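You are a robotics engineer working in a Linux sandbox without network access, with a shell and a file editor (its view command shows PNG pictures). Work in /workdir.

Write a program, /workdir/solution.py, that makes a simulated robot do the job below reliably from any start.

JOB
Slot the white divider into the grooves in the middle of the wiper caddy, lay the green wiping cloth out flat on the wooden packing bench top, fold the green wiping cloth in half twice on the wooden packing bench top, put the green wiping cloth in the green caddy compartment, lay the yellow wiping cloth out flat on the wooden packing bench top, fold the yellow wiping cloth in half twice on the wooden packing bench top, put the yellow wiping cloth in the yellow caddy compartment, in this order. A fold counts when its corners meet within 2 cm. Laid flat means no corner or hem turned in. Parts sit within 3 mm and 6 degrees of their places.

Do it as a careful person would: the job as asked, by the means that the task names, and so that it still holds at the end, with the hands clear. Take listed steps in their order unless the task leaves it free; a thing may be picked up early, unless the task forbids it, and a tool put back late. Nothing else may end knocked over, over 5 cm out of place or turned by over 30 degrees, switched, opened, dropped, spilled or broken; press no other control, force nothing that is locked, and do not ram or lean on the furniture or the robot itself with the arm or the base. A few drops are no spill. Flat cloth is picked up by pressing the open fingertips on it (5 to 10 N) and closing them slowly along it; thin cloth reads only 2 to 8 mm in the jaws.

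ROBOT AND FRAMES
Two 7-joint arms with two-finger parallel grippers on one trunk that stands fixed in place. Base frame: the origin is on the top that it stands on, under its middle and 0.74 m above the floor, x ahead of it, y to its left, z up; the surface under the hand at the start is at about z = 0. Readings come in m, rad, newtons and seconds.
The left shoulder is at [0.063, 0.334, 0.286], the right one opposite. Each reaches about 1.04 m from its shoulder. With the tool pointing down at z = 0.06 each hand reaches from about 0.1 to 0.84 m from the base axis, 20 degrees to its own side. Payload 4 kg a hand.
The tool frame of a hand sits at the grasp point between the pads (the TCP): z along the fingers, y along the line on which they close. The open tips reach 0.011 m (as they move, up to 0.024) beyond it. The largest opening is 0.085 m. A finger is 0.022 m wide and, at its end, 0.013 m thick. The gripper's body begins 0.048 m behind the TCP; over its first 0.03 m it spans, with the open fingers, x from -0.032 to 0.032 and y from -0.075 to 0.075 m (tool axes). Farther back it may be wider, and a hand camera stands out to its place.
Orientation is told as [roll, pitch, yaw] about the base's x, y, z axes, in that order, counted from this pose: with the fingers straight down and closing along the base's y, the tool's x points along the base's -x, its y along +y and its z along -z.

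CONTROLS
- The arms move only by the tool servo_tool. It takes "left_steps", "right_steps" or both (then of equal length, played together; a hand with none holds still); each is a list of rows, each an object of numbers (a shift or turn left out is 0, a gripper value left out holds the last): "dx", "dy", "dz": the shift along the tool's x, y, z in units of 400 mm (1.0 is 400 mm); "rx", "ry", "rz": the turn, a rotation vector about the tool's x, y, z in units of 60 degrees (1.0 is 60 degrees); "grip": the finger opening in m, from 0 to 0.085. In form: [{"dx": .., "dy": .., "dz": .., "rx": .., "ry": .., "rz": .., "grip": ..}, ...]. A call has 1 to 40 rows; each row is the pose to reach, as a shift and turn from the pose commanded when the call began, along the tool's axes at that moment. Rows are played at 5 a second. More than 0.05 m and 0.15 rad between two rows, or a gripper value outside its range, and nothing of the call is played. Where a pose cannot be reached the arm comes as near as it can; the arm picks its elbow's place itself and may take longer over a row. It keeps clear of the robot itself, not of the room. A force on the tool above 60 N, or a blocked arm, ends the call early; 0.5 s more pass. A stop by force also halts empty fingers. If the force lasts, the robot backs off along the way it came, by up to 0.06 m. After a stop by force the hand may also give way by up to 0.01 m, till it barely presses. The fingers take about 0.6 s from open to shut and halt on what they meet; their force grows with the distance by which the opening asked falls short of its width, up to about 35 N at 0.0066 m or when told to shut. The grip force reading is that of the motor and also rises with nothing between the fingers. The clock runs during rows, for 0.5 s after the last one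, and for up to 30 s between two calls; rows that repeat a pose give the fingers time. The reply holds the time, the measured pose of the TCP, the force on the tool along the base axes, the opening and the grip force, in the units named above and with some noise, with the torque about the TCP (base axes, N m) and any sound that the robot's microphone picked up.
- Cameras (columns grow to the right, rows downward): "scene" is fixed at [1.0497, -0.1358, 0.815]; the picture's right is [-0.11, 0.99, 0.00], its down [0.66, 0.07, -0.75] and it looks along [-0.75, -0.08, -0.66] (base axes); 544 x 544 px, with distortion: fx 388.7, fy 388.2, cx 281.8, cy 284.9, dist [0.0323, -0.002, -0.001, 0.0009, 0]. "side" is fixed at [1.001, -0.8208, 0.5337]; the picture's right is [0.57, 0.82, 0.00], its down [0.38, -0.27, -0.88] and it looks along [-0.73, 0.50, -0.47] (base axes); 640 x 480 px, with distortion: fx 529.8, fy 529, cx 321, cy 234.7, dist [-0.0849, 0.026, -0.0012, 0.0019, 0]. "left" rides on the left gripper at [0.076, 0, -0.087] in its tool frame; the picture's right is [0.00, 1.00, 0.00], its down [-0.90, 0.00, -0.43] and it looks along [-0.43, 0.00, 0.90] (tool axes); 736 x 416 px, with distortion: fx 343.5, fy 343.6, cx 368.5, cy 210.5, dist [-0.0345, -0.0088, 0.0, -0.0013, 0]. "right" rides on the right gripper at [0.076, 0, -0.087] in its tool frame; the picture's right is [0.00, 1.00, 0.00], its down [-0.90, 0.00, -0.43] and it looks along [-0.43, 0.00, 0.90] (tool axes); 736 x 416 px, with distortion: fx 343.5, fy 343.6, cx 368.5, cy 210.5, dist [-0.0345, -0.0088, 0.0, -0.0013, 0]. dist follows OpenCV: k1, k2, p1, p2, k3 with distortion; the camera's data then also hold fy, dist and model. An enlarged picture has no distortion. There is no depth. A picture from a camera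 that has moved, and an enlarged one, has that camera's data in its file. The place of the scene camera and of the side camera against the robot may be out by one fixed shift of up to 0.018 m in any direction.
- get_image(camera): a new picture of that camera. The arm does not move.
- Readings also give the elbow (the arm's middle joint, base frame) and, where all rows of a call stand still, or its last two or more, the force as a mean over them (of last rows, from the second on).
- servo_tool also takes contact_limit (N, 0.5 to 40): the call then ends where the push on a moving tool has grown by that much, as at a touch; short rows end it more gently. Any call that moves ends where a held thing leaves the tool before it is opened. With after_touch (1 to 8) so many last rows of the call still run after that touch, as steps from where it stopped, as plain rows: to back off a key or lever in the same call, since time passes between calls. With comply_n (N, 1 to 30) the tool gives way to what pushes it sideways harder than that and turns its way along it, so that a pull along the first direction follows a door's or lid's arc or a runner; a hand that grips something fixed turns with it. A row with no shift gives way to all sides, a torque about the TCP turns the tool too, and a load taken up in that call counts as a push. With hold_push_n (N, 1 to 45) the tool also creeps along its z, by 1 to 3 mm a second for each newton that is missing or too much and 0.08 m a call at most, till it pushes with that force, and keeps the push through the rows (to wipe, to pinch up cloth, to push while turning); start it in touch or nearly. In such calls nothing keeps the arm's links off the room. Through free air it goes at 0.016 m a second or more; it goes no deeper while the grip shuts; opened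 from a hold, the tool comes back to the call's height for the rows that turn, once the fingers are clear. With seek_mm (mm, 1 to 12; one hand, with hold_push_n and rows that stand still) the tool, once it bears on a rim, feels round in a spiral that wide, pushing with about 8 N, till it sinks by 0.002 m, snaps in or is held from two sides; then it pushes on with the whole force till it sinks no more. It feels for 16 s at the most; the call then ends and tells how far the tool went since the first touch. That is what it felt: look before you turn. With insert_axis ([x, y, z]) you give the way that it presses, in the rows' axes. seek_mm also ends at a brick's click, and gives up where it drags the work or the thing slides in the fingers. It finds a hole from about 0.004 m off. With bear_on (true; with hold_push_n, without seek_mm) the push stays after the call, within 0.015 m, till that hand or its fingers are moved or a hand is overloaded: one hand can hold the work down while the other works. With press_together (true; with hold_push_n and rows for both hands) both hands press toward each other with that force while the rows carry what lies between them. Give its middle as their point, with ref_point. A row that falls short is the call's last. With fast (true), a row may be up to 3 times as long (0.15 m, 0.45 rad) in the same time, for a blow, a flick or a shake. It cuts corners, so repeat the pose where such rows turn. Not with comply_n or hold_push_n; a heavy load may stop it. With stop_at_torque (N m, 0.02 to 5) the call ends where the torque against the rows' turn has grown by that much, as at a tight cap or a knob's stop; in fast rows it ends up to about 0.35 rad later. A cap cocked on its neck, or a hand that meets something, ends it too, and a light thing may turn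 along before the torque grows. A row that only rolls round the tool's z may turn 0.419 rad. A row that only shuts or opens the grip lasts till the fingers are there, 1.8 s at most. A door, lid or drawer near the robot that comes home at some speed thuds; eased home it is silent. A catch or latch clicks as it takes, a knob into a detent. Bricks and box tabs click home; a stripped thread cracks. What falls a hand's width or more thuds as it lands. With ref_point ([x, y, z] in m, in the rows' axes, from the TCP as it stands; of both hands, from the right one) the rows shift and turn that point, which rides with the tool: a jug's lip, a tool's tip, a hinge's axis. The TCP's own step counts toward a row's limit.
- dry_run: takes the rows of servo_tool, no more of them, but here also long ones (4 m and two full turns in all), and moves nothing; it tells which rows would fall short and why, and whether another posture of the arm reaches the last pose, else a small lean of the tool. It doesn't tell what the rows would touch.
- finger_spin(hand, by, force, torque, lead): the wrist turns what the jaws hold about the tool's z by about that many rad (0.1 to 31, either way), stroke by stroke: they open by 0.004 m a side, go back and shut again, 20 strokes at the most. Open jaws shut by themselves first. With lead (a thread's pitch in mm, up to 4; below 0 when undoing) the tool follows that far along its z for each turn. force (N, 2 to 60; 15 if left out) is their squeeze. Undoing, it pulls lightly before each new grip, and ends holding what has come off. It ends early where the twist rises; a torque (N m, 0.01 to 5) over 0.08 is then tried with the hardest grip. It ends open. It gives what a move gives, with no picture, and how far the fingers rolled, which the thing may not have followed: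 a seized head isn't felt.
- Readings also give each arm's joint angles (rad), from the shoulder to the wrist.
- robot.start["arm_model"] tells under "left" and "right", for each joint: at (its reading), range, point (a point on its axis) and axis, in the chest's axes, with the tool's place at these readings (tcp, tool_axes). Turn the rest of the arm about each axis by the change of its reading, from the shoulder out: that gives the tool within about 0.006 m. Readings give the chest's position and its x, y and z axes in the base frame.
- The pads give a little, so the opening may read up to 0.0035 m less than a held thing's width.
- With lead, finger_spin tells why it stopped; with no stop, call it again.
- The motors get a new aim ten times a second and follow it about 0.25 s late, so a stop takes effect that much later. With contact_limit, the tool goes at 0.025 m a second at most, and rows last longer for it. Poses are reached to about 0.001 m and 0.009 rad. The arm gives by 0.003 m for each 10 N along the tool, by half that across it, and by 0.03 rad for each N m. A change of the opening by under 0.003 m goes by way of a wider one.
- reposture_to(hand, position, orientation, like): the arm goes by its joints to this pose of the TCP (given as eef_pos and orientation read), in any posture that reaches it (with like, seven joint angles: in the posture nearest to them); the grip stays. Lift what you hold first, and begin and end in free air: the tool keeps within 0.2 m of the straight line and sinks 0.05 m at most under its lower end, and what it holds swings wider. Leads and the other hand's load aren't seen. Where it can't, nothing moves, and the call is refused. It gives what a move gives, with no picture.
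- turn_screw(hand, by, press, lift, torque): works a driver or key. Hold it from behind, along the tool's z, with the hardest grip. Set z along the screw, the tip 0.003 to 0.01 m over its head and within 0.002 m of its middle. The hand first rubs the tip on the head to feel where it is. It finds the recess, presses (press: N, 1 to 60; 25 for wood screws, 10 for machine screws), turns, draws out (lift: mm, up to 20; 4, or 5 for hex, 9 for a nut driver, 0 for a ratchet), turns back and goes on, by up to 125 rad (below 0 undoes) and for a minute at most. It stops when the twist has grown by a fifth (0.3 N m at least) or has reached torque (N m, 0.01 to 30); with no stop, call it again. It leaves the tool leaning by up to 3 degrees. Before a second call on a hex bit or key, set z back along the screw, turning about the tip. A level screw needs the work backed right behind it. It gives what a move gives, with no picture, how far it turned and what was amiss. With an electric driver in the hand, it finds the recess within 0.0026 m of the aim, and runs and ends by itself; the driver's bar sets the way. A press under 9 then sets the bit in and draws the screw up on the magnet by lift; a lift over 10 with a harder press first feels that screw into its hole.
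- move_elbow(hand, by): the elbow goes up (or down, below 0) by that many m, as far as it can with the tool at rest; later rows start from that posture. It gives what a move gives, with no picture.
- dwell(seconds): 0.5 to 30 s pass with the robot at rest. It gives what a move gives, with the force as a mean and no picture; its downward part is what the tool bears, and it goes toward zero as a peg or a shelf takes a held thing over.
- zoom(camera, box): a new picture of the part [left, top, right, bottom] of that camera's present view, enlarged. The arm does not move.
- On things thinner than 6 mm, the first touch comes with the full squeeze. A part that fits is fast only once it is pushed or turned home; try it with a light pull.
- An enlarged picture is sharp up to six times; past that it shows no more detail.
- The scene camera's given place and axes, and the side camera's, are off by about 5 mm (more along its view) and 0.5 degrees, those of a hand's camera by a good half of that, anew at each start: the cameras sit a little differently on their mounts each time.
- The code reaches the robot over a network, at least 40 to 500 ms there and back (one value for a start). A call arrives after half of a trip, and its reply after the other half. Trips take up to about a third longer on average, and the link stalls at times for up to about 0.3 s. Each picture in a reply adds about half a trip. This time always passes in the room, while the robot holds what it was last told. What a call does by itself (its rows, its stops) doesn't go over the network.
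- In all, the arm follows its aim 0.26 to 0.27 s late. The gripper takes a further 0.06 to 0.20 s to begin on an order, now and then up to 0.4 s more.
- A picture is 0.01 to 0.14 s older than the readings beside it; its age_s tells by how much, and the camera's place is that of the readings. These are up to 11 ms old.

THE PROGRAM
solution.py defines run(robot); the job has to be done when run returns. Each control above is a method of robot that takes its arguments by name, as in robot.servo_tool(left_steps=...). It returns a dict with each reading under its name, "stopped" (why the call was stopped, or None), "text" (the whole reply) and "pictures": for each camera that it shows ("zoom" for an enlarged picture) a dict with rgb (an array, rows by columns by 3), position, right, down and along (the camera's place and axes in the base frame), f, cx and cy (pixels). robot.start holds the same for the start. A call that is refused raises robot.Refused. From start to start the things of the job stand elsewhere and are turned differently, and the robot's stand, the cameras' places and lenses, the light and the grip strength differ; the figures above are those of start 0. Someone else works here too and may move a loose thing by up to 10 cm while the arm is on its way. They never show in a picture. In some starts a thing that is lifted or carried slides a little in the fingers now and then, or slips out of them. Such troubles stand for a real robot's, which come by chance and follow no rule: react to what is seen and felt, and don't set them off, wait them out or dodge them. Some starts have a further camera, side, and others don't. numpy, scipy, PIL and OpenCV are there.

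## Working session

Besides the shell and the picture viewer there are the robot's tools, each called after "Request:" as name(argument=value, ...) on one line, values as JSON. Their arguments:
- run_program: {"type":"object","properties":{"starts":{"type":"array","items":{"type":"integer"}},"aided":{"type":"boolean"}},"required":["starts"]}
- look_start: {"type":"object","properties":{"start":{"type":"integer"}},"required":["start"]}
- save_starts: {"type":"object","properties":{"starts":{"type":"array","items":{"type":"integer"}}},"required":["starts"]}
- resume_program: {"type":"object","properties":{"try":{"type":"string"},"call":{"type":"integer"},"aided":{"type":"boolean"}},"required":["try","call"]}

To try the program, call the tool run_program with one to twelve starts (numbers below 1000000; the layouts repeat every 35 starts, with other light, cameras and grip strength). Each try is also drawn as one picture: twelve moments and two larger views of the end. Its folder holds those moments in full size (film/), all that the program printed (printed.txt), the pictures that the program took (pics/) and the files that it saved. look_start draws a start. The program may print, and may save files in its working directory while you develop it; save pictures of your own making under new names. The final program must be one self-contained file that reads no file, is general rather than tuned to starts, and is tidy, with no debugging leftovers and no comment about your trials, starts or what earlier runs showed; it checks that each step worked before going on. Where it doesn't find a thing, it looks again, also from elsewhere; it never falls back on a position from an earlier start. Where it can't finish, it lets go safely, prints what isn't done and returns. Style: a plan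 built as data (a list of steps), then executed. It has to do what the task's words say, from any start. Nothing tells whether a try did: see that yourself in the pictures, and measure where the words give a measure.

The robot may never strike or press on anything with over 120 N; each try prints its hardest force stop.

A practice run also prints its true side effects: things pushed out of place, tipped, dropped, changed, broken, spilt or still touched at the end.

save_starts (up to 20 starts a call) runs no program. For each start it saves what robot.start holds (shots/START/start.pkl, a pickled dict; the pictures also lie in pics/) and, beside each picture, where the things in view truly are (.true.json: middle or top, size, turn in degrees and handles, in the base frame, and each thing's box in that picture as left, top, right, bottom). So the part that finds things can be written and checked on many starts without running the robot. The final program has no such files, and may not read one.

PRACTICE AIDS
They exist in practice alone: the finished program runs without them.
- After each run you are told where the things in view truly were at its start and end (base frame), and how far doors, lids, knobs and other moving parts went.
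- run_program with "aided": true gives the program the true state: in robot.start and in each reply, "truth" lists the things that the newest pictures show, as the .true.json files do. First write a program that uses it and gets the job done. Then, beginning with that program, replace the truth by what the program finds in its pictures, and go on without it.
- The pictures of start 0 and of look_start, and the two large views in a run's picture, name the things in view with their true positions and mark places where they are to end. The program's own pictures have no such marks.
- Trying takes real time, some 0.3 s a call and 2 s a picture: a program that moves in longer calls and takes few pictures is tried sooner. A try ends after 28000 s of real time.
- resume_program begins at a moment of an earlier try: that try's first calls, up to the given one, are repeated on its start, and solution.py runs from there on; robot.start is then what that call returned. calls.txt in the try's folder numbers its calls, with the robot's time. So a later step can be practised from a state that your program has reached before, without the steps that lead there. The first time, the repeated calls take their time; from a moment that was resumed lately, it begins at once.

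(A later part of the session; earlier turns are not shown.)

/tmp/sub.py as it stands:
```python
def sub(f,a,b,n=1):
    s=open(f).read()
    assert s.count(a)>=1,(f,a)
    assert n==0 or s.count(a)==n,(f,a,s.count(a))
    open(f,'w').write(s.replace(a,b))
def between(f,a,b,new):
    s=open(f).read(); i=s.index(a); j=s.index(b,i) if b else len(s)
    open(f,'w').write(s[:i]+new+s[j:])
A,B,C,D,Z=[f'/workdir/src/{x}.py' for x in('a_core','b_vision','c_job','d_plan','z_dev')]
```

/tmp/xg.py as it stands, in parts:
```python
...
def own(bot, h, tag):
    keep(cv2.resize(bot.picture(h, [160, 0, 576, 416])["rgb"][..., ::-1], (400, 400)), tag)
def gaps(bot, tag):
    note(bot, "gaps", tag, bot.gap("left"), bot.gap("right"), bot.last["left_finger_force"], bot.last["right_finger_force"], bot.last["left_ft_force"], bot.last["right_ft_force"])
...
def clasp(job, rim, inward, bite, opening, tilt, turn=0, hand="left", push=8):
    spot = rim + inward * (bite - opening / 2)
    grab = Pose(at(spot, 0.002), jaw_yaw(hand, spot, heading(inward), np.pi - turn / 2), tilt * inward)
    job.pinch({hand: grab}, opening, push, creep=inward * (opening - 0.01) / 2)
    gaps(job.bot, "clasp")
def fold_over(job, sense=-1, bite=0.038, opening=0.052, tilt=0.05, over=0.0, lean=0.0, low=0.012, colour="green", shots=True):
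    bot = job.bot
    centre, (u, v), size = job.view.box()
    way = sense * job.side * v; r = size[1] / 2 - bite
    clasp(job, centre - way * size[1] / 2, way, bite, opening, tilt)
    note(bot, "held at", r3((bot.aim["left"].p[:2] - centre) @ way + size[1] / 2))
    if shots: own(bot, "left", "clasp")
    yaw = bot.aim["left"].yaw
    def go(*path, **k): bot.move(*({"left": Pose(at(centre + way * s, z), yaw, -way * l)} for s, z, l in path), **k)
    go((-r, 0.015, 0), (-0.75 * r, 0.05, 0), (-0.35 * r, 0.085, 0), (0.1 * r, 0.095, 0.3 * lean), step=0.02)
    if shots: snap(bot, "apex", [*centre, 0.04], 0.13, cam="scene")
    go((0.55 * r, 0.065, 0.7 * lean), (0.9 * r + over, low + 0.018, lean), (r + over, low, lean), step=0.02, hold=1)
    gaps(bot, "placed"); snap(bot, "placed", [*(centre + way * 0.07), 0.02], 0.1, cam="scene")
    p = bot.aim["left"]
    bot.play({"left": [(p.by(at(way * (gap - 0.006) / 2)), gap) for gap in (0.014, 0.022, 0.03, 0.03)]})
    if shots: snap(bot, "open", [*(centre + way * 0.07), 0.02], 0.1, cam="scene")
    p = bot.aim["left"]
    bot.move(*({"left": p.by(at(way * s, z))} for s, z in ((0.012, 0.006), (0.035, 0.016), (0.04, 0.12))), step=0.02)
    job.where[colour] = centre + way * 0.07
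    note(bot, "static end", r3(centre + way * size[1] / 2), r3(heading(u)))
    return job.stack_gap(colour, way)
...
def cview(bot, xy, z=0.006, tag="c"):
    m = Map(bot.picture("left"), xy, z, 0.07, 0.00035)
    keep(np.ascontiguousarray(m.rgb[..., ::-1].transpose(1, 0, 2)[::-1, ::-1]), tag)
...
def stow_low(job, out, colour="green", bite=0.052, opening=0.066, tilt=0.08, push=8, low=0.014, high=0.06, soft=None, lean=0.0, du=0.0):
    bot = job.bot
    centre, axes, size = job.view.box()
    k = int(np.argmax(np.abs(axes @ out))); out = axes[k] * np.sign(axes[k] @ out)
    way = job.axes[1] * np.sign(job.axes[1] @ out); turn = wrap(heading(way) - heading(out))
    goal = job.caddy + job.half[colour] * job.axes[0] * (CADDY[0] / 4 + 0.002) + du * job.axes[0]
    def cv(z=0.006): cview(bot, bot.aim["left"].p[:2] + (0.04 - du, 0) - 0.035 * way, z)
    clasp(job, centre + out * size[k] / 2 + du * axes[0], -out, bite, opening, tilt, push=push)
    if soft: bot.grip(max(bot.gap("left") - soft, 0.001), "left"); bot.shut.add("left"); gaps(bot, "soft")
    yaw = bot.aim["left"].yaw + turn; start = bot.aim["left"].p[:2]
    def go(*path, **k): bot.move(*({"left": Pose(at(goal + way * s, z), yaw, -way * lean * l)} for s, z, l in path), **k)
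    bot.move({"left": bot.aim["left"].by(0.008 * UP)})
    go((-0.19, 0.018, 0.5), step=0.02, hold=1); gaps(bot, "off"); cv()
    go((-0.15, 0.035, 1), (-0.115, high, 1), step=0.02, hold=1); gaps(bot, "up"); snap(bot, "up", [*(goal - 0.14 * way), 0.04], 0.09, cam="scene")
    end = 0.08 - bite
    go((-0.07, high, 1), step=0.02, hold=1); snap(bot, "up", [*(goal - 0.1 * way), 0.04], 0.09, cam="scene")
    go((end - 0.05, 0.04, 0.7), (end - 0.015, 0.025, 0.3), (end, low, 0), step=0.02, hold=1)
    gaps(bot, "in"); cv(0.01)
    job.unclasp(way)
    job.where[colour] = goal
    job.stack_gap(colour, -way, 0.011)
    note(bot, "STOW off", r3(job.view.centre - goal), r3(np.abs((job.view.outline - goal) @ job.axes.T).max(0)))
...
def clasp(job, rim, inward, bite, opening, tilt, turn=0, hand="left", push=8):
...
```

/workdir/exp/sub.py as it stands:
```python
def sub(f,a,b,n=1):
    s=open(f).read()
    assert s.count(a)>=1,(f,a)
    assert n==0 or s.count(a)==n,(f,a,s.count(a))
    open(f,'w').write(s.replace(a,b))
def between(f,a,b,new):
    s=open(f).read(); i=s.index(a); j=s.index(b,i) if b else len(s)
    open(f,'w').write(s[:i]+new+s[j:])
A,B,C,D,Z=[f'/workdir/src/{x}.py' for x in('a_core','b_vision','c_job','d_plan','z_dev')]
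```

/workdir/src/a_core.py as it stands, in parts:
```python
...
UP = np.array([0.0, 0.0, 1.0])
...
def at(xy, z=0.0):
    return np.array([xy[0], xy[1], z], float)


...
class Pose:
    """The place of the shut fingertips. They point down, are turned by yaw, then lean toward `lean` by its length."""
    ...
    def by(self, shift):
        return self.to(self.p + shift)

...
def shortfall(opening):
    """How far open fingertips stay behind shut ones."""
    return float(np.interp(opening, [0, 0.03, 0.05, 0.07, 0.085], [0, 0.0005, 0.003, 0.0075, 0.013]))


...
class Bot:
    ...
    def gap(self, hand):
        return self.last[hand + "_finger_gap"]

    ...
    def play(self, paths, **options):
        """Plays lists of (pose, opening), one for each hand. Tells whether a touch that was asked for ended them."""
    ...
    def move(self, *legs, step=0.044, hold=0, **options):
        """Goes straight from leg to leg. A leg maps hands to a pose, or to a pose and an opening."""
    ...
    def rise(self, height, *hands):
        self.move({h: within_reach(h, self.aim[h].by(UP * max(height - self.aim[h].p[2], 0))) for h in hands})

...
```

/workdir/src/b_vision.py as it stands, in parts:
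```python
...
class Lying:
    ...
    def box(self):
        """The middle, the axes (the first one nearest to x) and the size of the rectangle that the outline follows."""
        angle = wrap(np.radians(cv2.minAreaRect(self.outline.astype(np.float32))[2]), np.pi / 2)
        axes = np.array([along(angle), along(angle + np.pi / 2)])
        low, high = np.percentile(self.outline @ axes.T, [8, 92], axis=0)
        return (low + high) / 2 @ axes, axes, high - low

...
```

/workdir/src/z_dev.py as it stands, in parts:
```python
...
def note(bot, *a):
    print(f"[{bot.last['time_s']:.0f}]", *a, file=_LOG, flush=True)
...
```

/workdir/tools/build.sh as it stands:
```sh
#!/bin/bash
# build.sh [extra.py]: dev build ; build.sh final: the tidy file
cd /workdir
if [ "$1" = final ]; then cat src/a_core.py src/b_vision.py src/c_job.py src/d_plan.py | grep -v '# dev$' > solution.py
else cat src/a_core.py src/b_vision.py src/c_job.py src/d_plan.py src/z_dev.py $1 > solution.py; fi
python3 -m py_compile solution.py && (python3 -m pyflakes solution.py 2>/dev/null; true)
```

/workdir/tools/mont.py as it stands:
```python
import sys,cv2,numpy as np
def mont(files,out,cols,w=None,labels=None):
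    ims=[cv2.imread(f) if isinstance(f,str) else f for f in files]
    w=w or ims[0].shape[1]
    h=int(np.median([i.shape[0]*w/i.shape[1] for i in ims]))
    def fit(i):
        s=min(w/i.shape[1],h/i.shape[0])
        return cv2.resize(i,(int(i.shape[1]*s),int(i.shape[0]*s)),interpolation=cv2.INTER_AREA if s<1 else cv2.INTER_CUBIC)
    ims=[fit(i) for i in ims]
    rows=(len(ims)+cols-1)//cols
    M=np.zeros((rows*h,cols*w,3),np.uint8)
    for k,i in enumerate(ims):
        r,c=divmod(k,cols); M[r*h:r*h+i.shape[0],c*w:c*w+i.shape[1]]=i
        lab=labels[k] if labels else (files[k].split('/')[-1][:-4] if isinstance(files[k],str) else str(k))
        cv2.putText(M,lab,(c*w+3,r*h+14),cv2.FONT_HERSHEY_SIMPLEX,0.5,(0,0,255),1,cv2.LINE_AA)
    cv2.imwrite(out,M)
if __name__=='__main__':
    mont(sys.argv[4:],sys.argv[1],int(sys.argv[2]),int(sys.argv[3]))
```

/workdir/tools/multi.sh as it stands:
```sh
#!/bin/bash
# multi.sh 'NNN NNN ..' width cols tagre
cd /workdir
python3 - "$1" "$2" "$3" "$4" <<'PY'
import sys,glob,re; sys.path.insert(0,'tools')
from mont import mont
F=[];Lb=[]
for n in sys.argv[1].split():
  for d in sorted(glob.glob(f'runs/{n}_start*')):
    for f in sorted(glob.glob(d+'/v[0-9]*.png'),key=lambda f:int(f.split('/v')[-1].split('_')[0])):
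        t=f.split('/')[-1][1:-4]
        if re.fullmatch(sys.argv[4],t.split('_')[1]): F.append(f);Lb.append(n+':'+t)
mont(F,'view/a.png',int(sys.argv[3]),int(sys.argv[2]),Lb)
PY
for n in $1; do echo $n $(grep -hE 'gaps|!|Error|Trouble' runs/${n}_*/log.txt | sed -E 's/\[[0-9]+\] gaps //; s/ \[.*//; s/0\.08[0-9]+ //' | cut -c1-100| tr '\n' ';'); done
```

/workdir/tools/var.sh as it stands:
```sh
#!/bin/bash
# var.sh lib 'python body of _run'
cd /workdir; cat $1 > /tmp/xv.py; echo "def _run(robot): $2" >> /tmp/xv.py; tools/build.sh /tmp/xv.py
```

View /workdir/view/a.png

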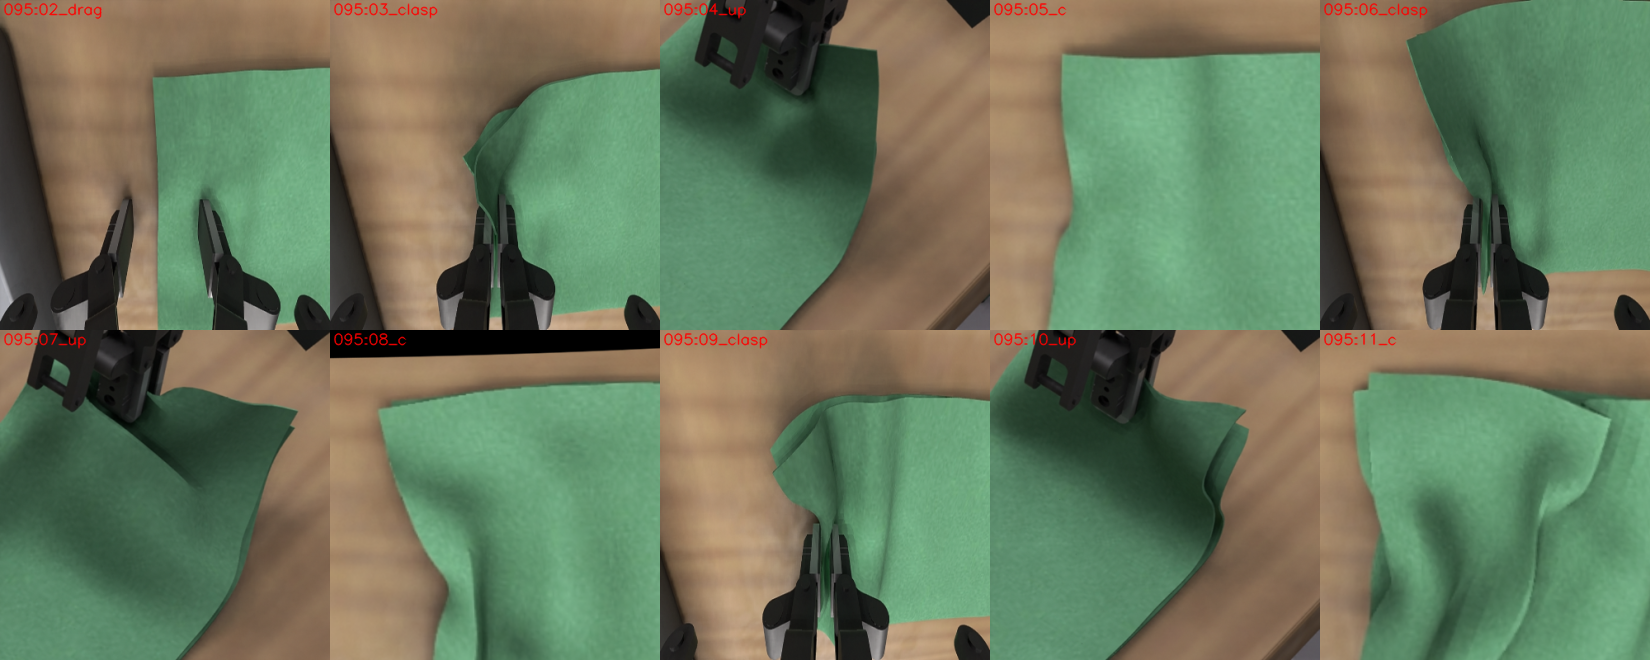

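View /workdir/view/b.png

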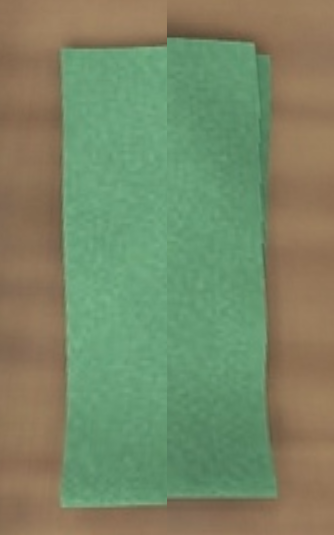

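```bash
cd /workdir; python3 - <<'E'
exec(open('/tmp/sub.py').read())
G='/tmp/xg.py'
sub(G,'low=0.012, colour="green", shots=True):','low=0.012, colour="green", shots=True, du=0.0):')
sub(G,"    way = sense * job.side * v; r =","    centre = centre + du * u\n    way = sense * job.side * v; r =")
sub(G,"job.where[colour] = centre + way * 0.07","job.where[colour] = centre + way * 0.07 - du * u")
sub(G,"    end = 0.08 - bite\n","    end = 0.095 - bite\n")
E
tools/var.sh /tmp/xg.py 'job = start(robot); make_room(job); fold_over(job, 1, bite=0.042, opening=0.056, tilt=0.05, du=-0.025); stow_low(job, along(np.pi/2), bite=0.06, opening=0.072, tilt=0.058)'
```

```text
(no output)
```

Request:
resume_program(try="048_start8", call=56)

```text
start 8: the program ran to its end; ended at 199 s after 43 calls; force stops 0; side effects: none; picture: runs/096_start8/film.png
truly, at the start (base frame, m): white divider middle [0.415, 0.525, 0.018], turned 48.0 degrees; green wiping cloth middle [0.404, -0.317, 0.016]; wooden packing bench top top [0.17, 0.175, 0.0], turned -90.0 degrees; green caddy compartment top [0.44, 0.315, 0.004], turned 90.0 degrees; yellow wiping cloth middle [0.132, -0.185, 0.021]; yellow caddy compartment top [0.25, 0.315, 0.004], turned 90.0 degrees; wiper caddy middle [0.345, 0.315, 0.02], turned 90.0 degrees
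truly, at the end (base frame, m): white divider middle [0.415, 0.525, 0.018], turned 48.0 degrees; green wiping cloth middle [0.438, 0.371, 0.01]; wooden packing bench top top [0.17, 0.175, 0.0], turned -90.0 degrees; green caddy compartment top [0.44, 0.357, 0.004], turned 91.0 degrees; yellow wiping cloth middle [0.132, -0.185, 0.021]; yellow caddy compartment top [0.25, 0.355, 0.004], turned 91.0 degrees; wiper caddy middle [0.345, 0.356, 0.02], turned 91.0 degrees
```

```bash
cd /workdir; grep -hE "gaps|STACK|STOW|!|Trouble" runs/096_start8/log.txt | cut -c1-90; tools/multi.sh '096' 330 5 'clasp|apex|placed|c|fine|up|open' >/dev/null
```

```text
[145] gaps caddy [0.344, 0.356] 0.008
[151] gaps m 0.31 lean 0.042
[155] gaps clasp 0.0051 0.0849 6.7 0.1 [0.7, 3.2, 9.1] [-0.2, 0.8, 0.1]
[161] gaps placed 0.0033 0.0849 32.7 0.2 [0.3, 1.6, 5.3] [0.9, 0.3, 0.3]
[172] STACK size [0.137, 0.138] gap 0.017 misfit [0.005, 0.007] relief 0.648
[180] gaps m 0.31 lean 0.049
[184] gaps clasp 0.0111 0.0849 31.3 0.1 [0.6, 1.7, 8.2] [0.1, 0.1, 0.6]
[188] gaps off 0.0103 0.0849 27.9 0.0 [0.5, 0.0, 0.0] [0.5, 0.5, 0.5]
[190] gaps up 0.0103 0.0849 27.9 0.1 [0.5, 0.5, -0.3] [-0.4, -0.2, -0.1]
[193] gaps in 0.0103 0.0849 28.5 0.0 [0.9, -0.6, -0.4] [0.5, -0.3, 1.0]
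[198] STACK size [0.14, 0.137] gap 0.006 misfit [0.003, 0.004] relief 0.545
[198] STOW off [-0.003, 0.015] [0.075, 0.086]
```

View /workdir/view/a.png

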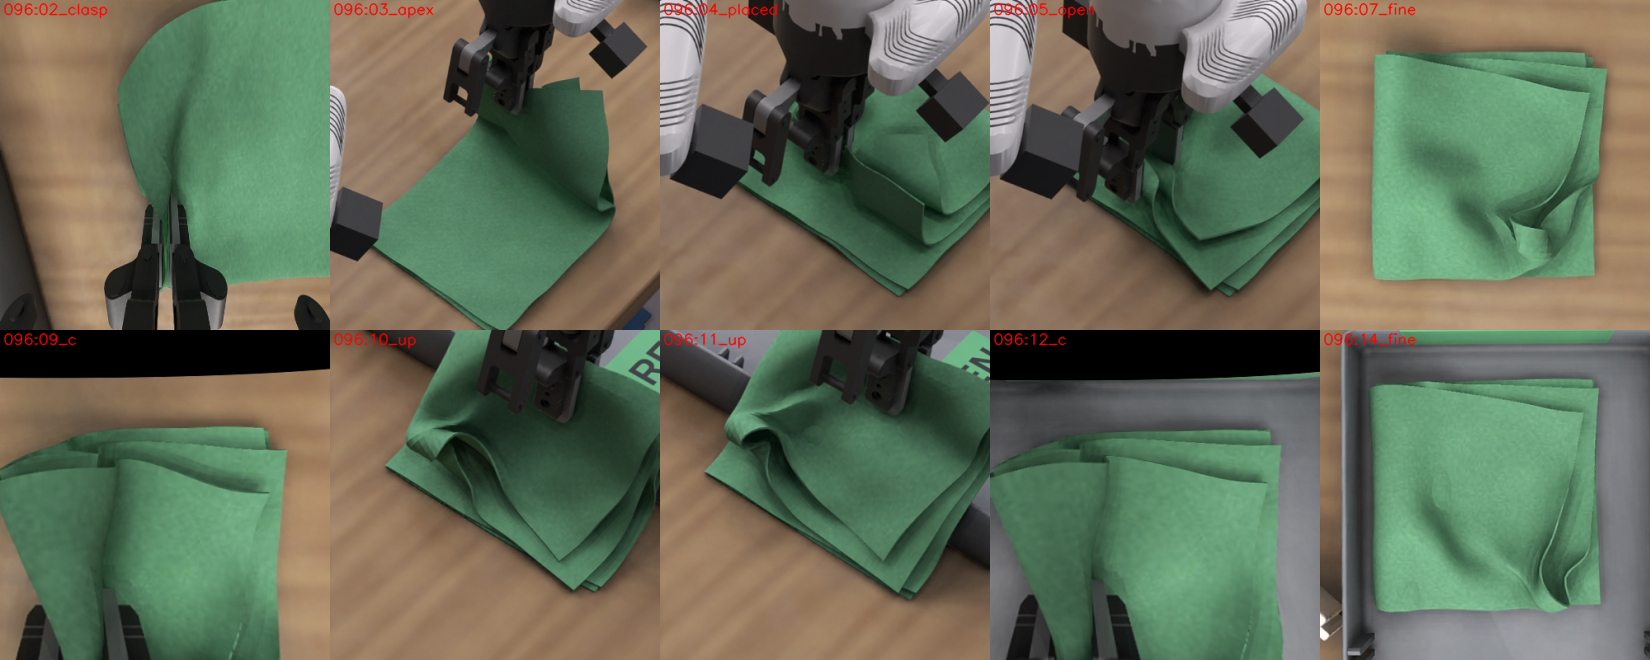

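```bash
cd /workdir
cat >> /tmp/xg.py <<'E'
def tries(job, trials):
    bot = job.bot
    centre, (u, v), size = job.view.box()
    for k in trials:
        k = dict(k); note(bot, "gaps TRIAL", k)
        way = k.pop("sense", 1) * job.side * v; bite = k.pop("bite", 0.042); opening = k.pop("opening", bite + 0.012)
        clasp(job, centre - way * size[1] / 2 + k.pop("du", 0) * u, way, bite, opening, k.pop("tilt", 0.05), **k)
        own(bot, "left", "clasp")
        p = bot.aim["left"]
        bot.move({"left": p.by(0.008 * UP)}, hold=2); gaps(bot, "up")
        g0 = bot.gap("left")
        bot.play({"left": [(Pose(at(p.p[:2] - way * (gap - g0) * 0.42, 0.002 - shortfall(gap)), p.yaw, way * 0.02), gap if gap > g0 else 0) for gap in (g0, *np.linspace(0.012, opening, 8), opening)]})
        gaps(bot, "open")
        bot.rise(0.07, "left")
        cview(bot, centre - way * 0.1 + (0.02, 0), 0.002)
E
tools/var.sh /tmp/xg.py 'job = start(robot); make_room(job); tries(job, [dict(tilt=0.07), dict(), dict(bite=0.05), dict(bite=0.036), dict(sense=-1)])'
```

```text
(no output)
```

Request:
resume_program(try="048_start8", call=56)

```text
start 8: the program ran to its end; ended at 212 s after 53 calls; force stops 0; side effects: none; picture: runs/097_start8/film.png
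truly, at the start (base frame, m): white divider middle [0.415, 0.525, 0.018], turned 48.0 degrees; green wiping cloth middle [0.404, -0.317, 0.016]; wooden packing bench top top [0.17, 0.175, 0.0], turned -90.0 degrees; green caddy compartment top [0.44, 0.315, 0.004], turned 90.0 degrees; yellow wiping cloth middle [0.132, -0.185, 0.021]; yellow caddy compartment top [0.25, 0.315, 0.004], turned 90.0 degrees; wiper caddy middle [0.345, 0.315, 0.02], turned 90.0 degrees
truly, at the end (base frame, m): white divider middle [0.415, 0.525, 0.018], turned 48.0 degrees; green wiping cloth middle [0.452, 0.043, 0.004]; wooden packing bench top top [0.17, 0.175, 0.0], turned -90.0 degrees; green caddy compartment top [0.44, 0.359, 0.004], turned 91.0 degrees; yellow wiping cloth middle [0.132, -0.185, 0.021]; yellow caddy compartment top [0.25, 0.357, 0.004], turned 91.0 degrees; loose chain link middle [0.403, 0.0, -0.193], turned 94.0 degrees; white crossbar middle [0.402, 0.185, -0.199], turned 93.0 degrees; white crossbar middle [0.402, 0.237, -0.199], turned 86.0 degrees
truly, parts that move: blue sample box inner wall turns from 90 (shut) to 0 (open) degrees: 0 at the start, 0 to 0 on the way, 0 at the end
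```

```bash
cd /workdir; grep -hE "gaps|STACK|STOW|!|Trouble" runs/097_start8/log.txt | cut -c1-80; tools/multi.sh '097' 330 6 'clasp|c' >/dev/null
```

```text
[145] gaps caddy [0.344, 0.358] 0.005
[145] gaps TRIAL {'tilt': 0.07}
[151] gaps m 0.301 lean 0.066
[155] gaps clasp 0.0024 0.0849 32.9 0.0 [-1.2, 2.1, 10.0] [0.6, -0.7, 0.3]
[157] gaps up 0.0024 0.0849 33.0 0.0 [0.4, 0.3, 1.2] [0.3, -0.2, 0.0]
[159] gaps open 0.0537 0.0849 0.2 0.1 [0.3, 0.1, -0.5] [0.4, -0.3, -0.1]
[160] gaps TRIAL {}
[164] gaps m 0.271 lean 0.044
[168] gaps clasp 0.0051 0.0849 3.2 0.0 [0.1, 2.3, 7.2] [-0.5, -0.5, 0.6]
[169] gaps up 0.003 0.0849 33.1 0.0 [0.5, 0.7, 0.3] [0.5, 0.6, -0.5]
[172] gaps open 0.054 0.0849 0.0 0.1 [1.0, 0.1, 0.8] [-1.0, -0.7, 0.5]
[173] gaps TRIAL {'bite': 0.05}
[176] gaps m 0.301 lean 0.047
[180] gaps clasp 0.0076 0.0849 24.5 0.1 [-0.1, 1.7, 9.2] [0.5, -0.7, -0.2]
[182] gaps up 0.0043 0.0849 32.9 0.0 [-0.1, -0.7, 2.2] [-0.2, -0.4, 0.7]
[185] gaps open 0.0622 0.0849 0.5 0.1 [-0.7, 1.1, 0.9] [-0.3, 0.1, -0.1]
[186] gaps TRIAL {'bite': 0.036}
[190] gaps m 0.191 lean 0.047
[193] gaps clasp 0.0066 0.0849 7.5 0.1 [-0.5, 2.1, 6.4] [-0.5, -0.1, 0.8]
[195] gaps up 0.0066 0.0849 8.1 0.1 [0.1, -0.2, 0.1] [-0.4, -0.1, 0.2]
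[197] gaps open 0.0482 0.0849 0.2 0.0 [0.5, -0.2, 1.4] [0.2, -0.6, -0.2]
[198] gaps TRIAL {'sense': -1}
[203] gaps m 0.219 lean 0.04
[207] gaps clasp 0.0071 0.0849 9.6 0.0 [0.4, -2.2, 5.9] [-0.9, 0.1, 0.4]
[208] gaps up 0.0071 0.0849 9.6 0.1 [0.4, -0.1, -0.3] [0.4, 0.5, 0.6]
[211] gaps open 0.0543 0.0849 0.0 0.0 [0.3, 0.6, -0.1] [0.7, -0.4, 1.1]
```

View /workdir/view/a.png

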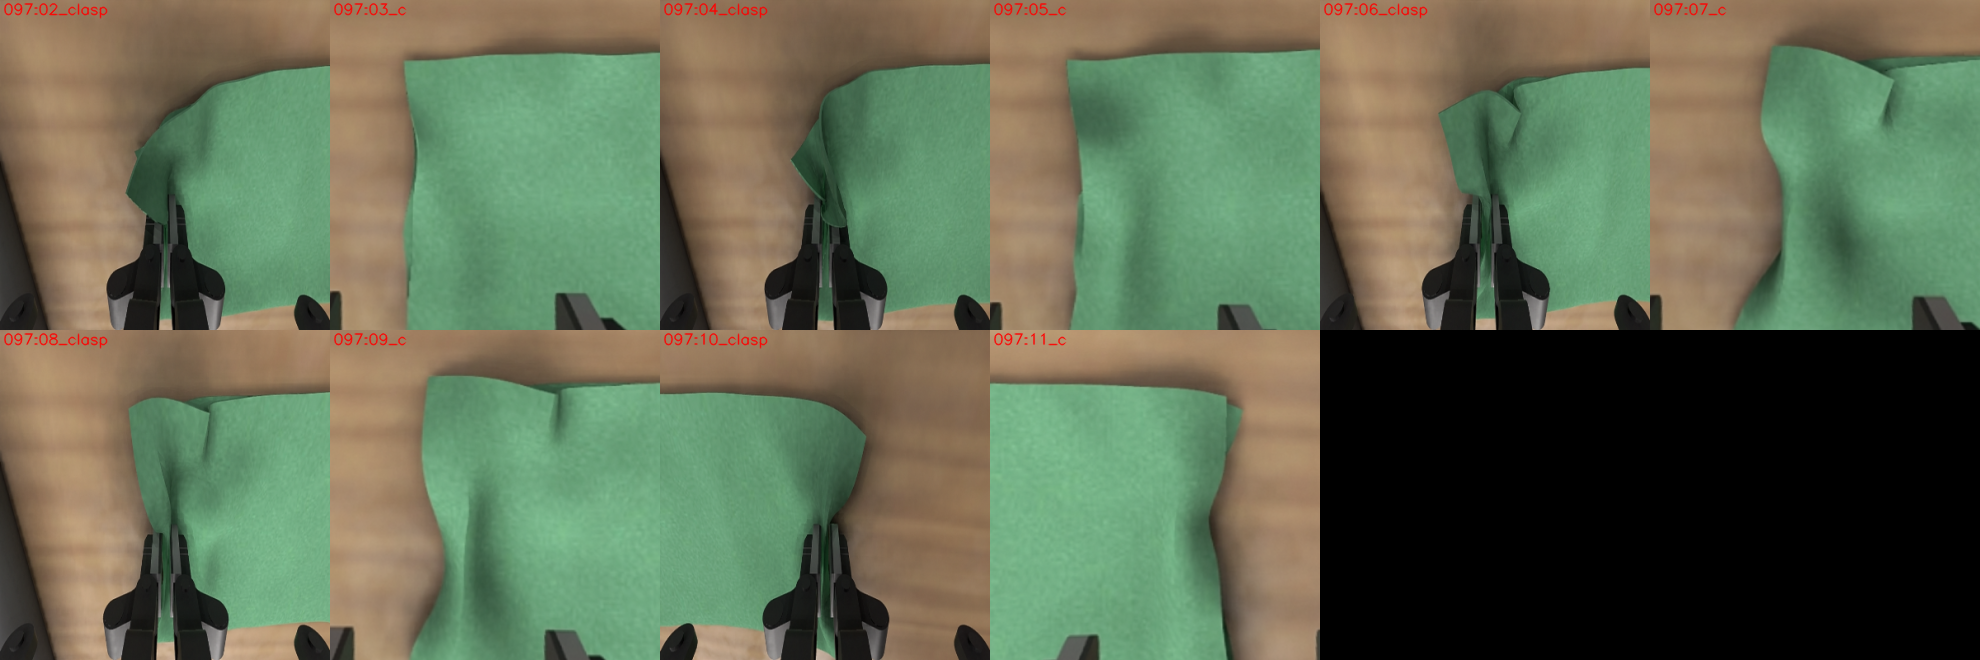

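```bash
cd /workdir; wc -l src/*.py; cat src/a_core.py
```

```text
  286 src/a_core.py
  350 src/b_vision.py
  568 src/c_job.py
   36 src/d_plan.py
   54 src/z_dev.py
 1294 total
"""Slots the divider into the wiper caddy, then lays out, folds and stows the green and the yellow cloth."""
from contextlib import suppress

import cv2
import numpy as np
from scipy import ndimage
from scipy.spatial.transform import Rotation as Rot

HANDS = ("left", "right")
SHOULDER = {"left": np.array([0.06, 0.33, 0.286]), "right": np.array([0.06, -0.33, 0.286])}
FINGERS_DOWN = np.diag([-1.0, 1.0, -1.0])
UP = np.array([0.0, 0.0, 1.0])
TIP = 0.024                                    # shut fingertips beyond the TCP
WRIST = 0.31 + TIP                             # wrist joint behind the fingertips
UPPER_ARM, FOREARM = 0.421, 0.314
CAMERA = np.array([0.076, 0.0, -0.087 - TIP])  # hand camera from the fingertips, tool axes
CAMERA_ROOM = 0.16                             # between two hands with a camera between them
BOX = [118, 0, 618, 283]                       # the part of a hand camera's picture that is free of the fingers
CLOSE_BOX = [258, 33, 478, 253]                # the part that a folded cloth fills
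WIDE = 0.085
EMPTY = 0.0007                                 # shut jaws that read less hold nothing

CADDY = np.array([0.372, 0.186])
RIM = 0.04
DIVIDER = np.array([0.178, 0.016, 0.036])
SIDE = 0.274                                   # of a cloth
PINCH = 0.042                                  # opening with which cloth is pinched
DEEP_PINCHES = ((0.078, 8), (0.082, 7), (0.074, 8), (0.078, 6))  # openings and pushes for two layers, tried in turn
DEEP_GAP = 0.005                               # jaws that read less have not got both layers well
SKEW = 0.09                                    # of that pinch: the lower half turns back by as much as it is laid down
CLASP = 0.066                                  # opening with which folded cloth is taken
BITE = 0.052                                   # of that cloth, pushed up between the fingers
TILT = 0.08                                    # of the hand, so that one finger is on the cloth and one on the bench
CORNER_GAPS = (0.012, 0.018)                   # that the first and the second fold may show
INSET = np.array([0.013, 0.028])               # of a pinch from a corner: along the hem, and across it
ROUNDS = 14                                    # of unfolding, at most
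WOOD = np.array([-0.19, 0.25])                 # chroma of the bench top


class Trouble(Exception):
    """A step did not work out."""


# ---------------------------------------------------------------- geometry

def unit(v):
    return np.asarray(v, float) / max(np.linalg.norm(v), 1e-12)


def distance(a, b):
    return float(np.linalg.norm(np.asarray(a) - b))


def heading(v):
    return float(np.arctan2(v[1], v[0]))


def along(angle):
    return np.array([np.cos(angle), np.sin(angle)])


def at(xy, z=0.0):
    return np.array([xy[0], xy[1], z], float)


def wrap(angle, period=2 * np.pi):
    return (angle + period / 2) % period - period / 2


def cross(a, b):
    return a[..., 0] * b[..., 1] - a[..., 1] * b[..., 0]


def turned(angle):
    return Rot.from_rotvec([0, 0, angle]).as_matrix()


def bearing(hand, p):
    return heading(np.asarray(p)[:2] - SHOULDER[hand][:2])


class Pose:
    """The place of the shut fingertips. They point down, are turned by yaw, then lean toward `lean` by its length."""

    def __init__(self, p, yaw, lean=(0.0, 0.0)):
        self.p, self.yaw, self.lean = np.array(p, float), float(yaw), np.array(lean, float)
        self.R = Rot.from_rotvec([self.lean[1], -self.lean[0], 0]).as_matrix() @ turned(self.yaw) @ FINGERS_DOWN
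        self.tcp = self.p - TIP * self.R[:, 2]

    @staticmethod
    def of(tcp, R, near):
        lean = unit(R[:2, 2]) * np.arccos(np.clip(-R[2, 2], -1, 1))
        upright = Rot.from_rotvec([-lean[1], lean[0], 0]).as_matrix() @ R @ FINGERS_DOWN
        return Pose(tcp + TIP * R[:, 2], near + wrap(heading(upright[:, 0]) - near), lean)

    def to(self, p):
        return Pose(p, self.yaw, self.lean)

    def by(self, shift):
        return self.to(self.p + shift)

    def mix(self, other, s):
        return Pose(*(a + s * (b - a) for a, b in ((self.p, other.p), (self.yaw, other.yaw), (self.lean, other.lean))))

    def angle_to(self, other):
        return float(Rot.from_matrix(self.R.T @ other.R).magnitude())


def stretch(hand, pose):
    """How far the wrist is from the shoulder."""
    return distance(pose.p - WRIST * pose.R[:, 2], SHOULDER[hand])


def within_reach(hand, pose):
    """The pose, leaned out or in just so far that the wrist is in the arm's range."""
    out = along(bearing(hand, pose.p))
    for extra in sorted(np.arange(-1.2, 1.2, 0.02), key=abs):
        trial = Pose(pose.p, pose.yaw, pose.lean + extra * out)
        if 0.253 < stretch(hand, trial) < 0.71:
            return trial
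    return pose


def jaw_yaw(hand, p, closing, near=None):
    """Of the two yaws that close the jaws along that heading, the one that suits the wrist."""
    near = bearing(hand, p) + np.pi if near is None else near
    return near + wrap(closing + np.pi / 2 - near, np.pi)


def splay(places):
    """Leans for hands at those places: where they are close together, they lean apart to make room for a camera."""
    if len(places) == 1:
        return {h: np.zeros(2) for h in places}
    line = (places["left"] - places["right"])[:2]
    need = np.clip((CAMERA_ROOM - np.linalg.norm(line)) / 0.12, 0, 0.66)
    right = max(need / 2, min(need, 0.2))
    return {"left": -unit(line) * (need - right), "right": unit(line) * right}


def shortfall(opening):
    """How far open fingertips stay behind shut ones."""
    return float(np.interp(opening, [0, 0.03, 0.05, 0.07, 0.085], [0, 0.0005, 0.003, 0.0075, 0.013]))


def overhead(hand, xy, height, facing):
    """The pose that has the hand's camera at that height over xy, the top of its picture toward `facing`.
    Near the trunk the camera stays farther ahead and looks back."""
    ahead = max((0.3 if abs(xy[1] - SHOULDER[hand][1]) < 0.25 else 0.2) - xy[0], 0)
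    pose = Pose(at(xy, height) + (ahead, 0, 0), facing + np.pi, along(facing) * 0.24 - (np.arctan2(ahead, height), 0))
    return within_reach(hand, pose.by(-pose.R @ CAMERA))


def hand_outline(pose, opening):
    """The outermost points of fingers, gripper body and camera."""
    sizes = ((0.011, opening / 2 + 0.013, 0), (0.018, opening / 2 + 0.025, -0.04), (0.032, 0.075, -0.072))
    points = [(a * x, b * y, z) for x, y, z in sizes for a in (1, -1) for b in (1, -1)]
    points += [CAMERA + (0.02, b * 0.03, 0.015) for b in (1, -1)]
    return pose.p + np.array(points) @ pose.R.T


# ---------------------------------------------------------------- the robot

class Bot:
    """Moves the hands by poses in the base frame and takes corrected pictures."""

    def __init__(self, robot):
        self.robot, self.last = robot, robot.start
        self.aim, self.gains, self.bias = {}, {}, {}
        self.shut = set()
        for hand in HANDS:
            self.aim[hand] = self.pose(hand)

    def pose(self, hand):
        tcp = np.array(self.last[hand + "_eef_pos"], float)
        R = Rot.from_euler("xyz", self.last[hand + "_orientation"]).as_matrix() @ FINGERS_DOWN
        q = self.last[hand + "_joint angles"]
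        roll = (q[6] + q[4] * np.cos(q[5])) * (1 if hand == "right" else -1)
        return Pose.of(tcp, R, self.aim[hand].yaw if hand in self.aim else bearing(hand, tcp) + np.pi + roll)

    def gap(self, hand):
        return self.last[hand + "_finger_gap"]

    def holds(self, *hands):
        return all(hand in self.shut and self.gap(hand) > EMPTY for hand in hands)

    def rows(self, hand, path):
        start, rows = self.aim[hand], []
        for pose, opening in path:
            shift = start.R.T @ (pose.tcp - start.tcp) / 0.4
            turn = Rot.from_matrix(start.R.T @ pose.R).as_rotvec() / np.radians(60)
            rows.append(dict(zip(("dx", "dy", "dz", "rx", "ry", "rz"), map(float, (*shift, *turn)))))
            if opening is not None:
                rows[-1]["grip"] = float(np.clip(opening, 0, WIDE))
        return rows

    def lead_in(self, paths, longest):
        """The paths, with steps of no more than that many rows' length put before them from where the hands are."""
        n = int(max(max(distance(self.aim[h].tcp, paths[h][0][0].tcp) / 0.0495, self.aim[h].angle_to(paths[h][0][0]) / 0.148) for h in paths) / longest)
        return {h: [(self.aim[h].mix(path[0][0], k / (2 * n + 1)), path[0][1]) for k in range(1, 2 * n + 1)] + path for h, path in paths.items()}

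    def play(self, paths, **options):
        """Plays lists of (pose, opening), one for each hand. Tells whether a touch that was asked for ended them."""
        while any(paths.values()):
            paths, end = self.lead_in(paths, 3 if "fast" in options else 1), 1
            while all(end < min(len(path), 40) and self.aim[h].angle_to(path[end][0]) < 2.9 for h, path in paths.items()):
                end += 1
            try:
                self.last = self.robot.servo_tool(**{h + "_steps": self.rows(h, paths[h][:end]) for h in paths}, **options)
            except self.robot.Refused as refusal:
                raise Trouble(refusal) from refusal
            stopped, short = self.last["stopped"], False
            for hand in paths:
                (goal, opening), got = paths[hand][end - 1], self.pose(hand)
                miss, twist = distance(got.p, goal.p), got.angle_to(goal)
                self.aim[hand] = got
                short |= not options and (miss > 0.025 or twist > 0.2)
                if opening is not None:
                    (self.shut.discard if opening else self.shut.add)(hand)
                if (stopped and "contact_limit" not in options) or (not options and (miss > 0.012 or twist > 0.08)):  # dev
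                    note(self, f"  !{hand} p={r3(got.p)} miss={miss:.3f} {twist:.2f} f={self.last[hand + '_ft_force']} gap={self.gap(hand)} q={np.round(self.last[hand + '_joint angles'], 2).tolist()} {stopped}")  # dev
            lost = bool(stopped) and "left the tool" in stopped
            if lost and not self.shut & set(paths):
                end = 1 + min(range(end), key=lambda k: sum(distance(paths[h][k][0].p, self.aim[h].p) for h in paths))
            elif stopped and not lost and "contact_limit" in options:
                return True
            elif stopped or short:
                raise Trouble(stopped or "an arm fell short of its pose")
            paths = {h: path[end:] for h, path in paths.items()}
        return False

    def move(self, *legs, step=0.044, hold=0, **options):
        """Goes straight from leg to leg. A leg maps hands to a pose, or to a pose and an opening."""
        now = {h: self.aim[h] for h in HANDS if any(h in leg for leg in legs)}
        paths = {h: [] for h in now}
        for leg in legs:
            goals = {h: leg.get(h, now[h]) for h in now}
            goals = {h: g if isinstance(g, tuple) else (g, None) for h, g in goals.items()}
            n = 1
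            for h, (goal, _) in goals.items():
                turn = np.hypot(goal.yaw - now[h].yaw, distance(goal.lean, now[h].lean))
                n = max(n, int(np.ceil(max(distance(goal.p, now[h].p) / step, turn / 0.14))))
            while any(now[h].mix(g, k / n).angle_to(now[h].mix(g, (k + 1) / n)) > 0.145
                      for h, (g, _) in goals.items() for k in range(n)):
                n += 1
            for h, (goal, opening) in goals.items():
                paths[h] += [(now[h].mix(goal, (k + 1) / n), opening) for k in range(n)]
                now[h] = goal
        return self.play({h: path + path[-1:] * hold for h, path in paths.items()}, **options)

    def grip(self, opening, *hands):
        self.move({h: (self.aim[h], opening) for h in hands})

    def rise(self, height, *hands):
        self.move({h: within_reach(h, self.aim[h].by(UP * max(height - self.aim[h].p[2], 0))) for h in hands})

    def settle(self, hand):
        """Brings an elbow that has wandered sideways back over its arm."""
        q, pose = np.array(self.last[hand + "_joint angles"]), self.pose(hand)
        if abs(q[2]) < 0.5:
            return
        wrist = pose.p - WRIST * pose.R[:, 2] - SHOULDER[hand]
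        span = np.linalg.norm(wrist)
        lift = np.arccos(wrist[2] / span) - np.arccos(np.clip((UPPER_ARM ** 2 + span ** 2 - FOREARM ** 2) / (2 * UPPER_ARM * span), -1, 1))
        swing = heading(wrist) * (1 if hand == "right" else -1)
        like = [swing, lift, 0, q[3], 0, np.pi - lift - q[3], q[6] + q[4] * np.cos(q[5])]
        try:
            self.last = self.robot.reposture_to(hand=hand, position=self.last[hand + "_eef_pos"],
                                                orientation=self.last[hand + "_orientation"], like=list(map(float, like)))
            self.aim[hand] = self.pose(hand)
        except self.robot.Refused:
            self.last = self.robot.move_elbow(hand=hand, by=0.2)
        note(self, "settle", hand, np.round(q, 1).tolist(), np.round(like, 1).tolist(), np.round(self.last[hand + "_joint angles"], 1).tolist())  # dev

    def picture(self, camera, box=None):
        if box is None:
            pic = self.robot.get_image(camera=camera)["pictures"][camera]
        else:
            pic = self.robot.zoom(camera=camera, box=box)["pictures"]["zoom"]
        return {**pic, "rgb": (pic["rgb"] * self.gains.get(camera, 1)).astype(np.uint8),
                "position": pic["position"] - self.bias.get(camera, np.zeros(3)) @ camera_axes(pic)}

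    def calibrate(self, camera, pic, error):
        """Takes up a level error in what that picture showed."""
        self.bias[camera] = self.bias.get(camera, 0) + camera_axes(pic) @ at(error)
```

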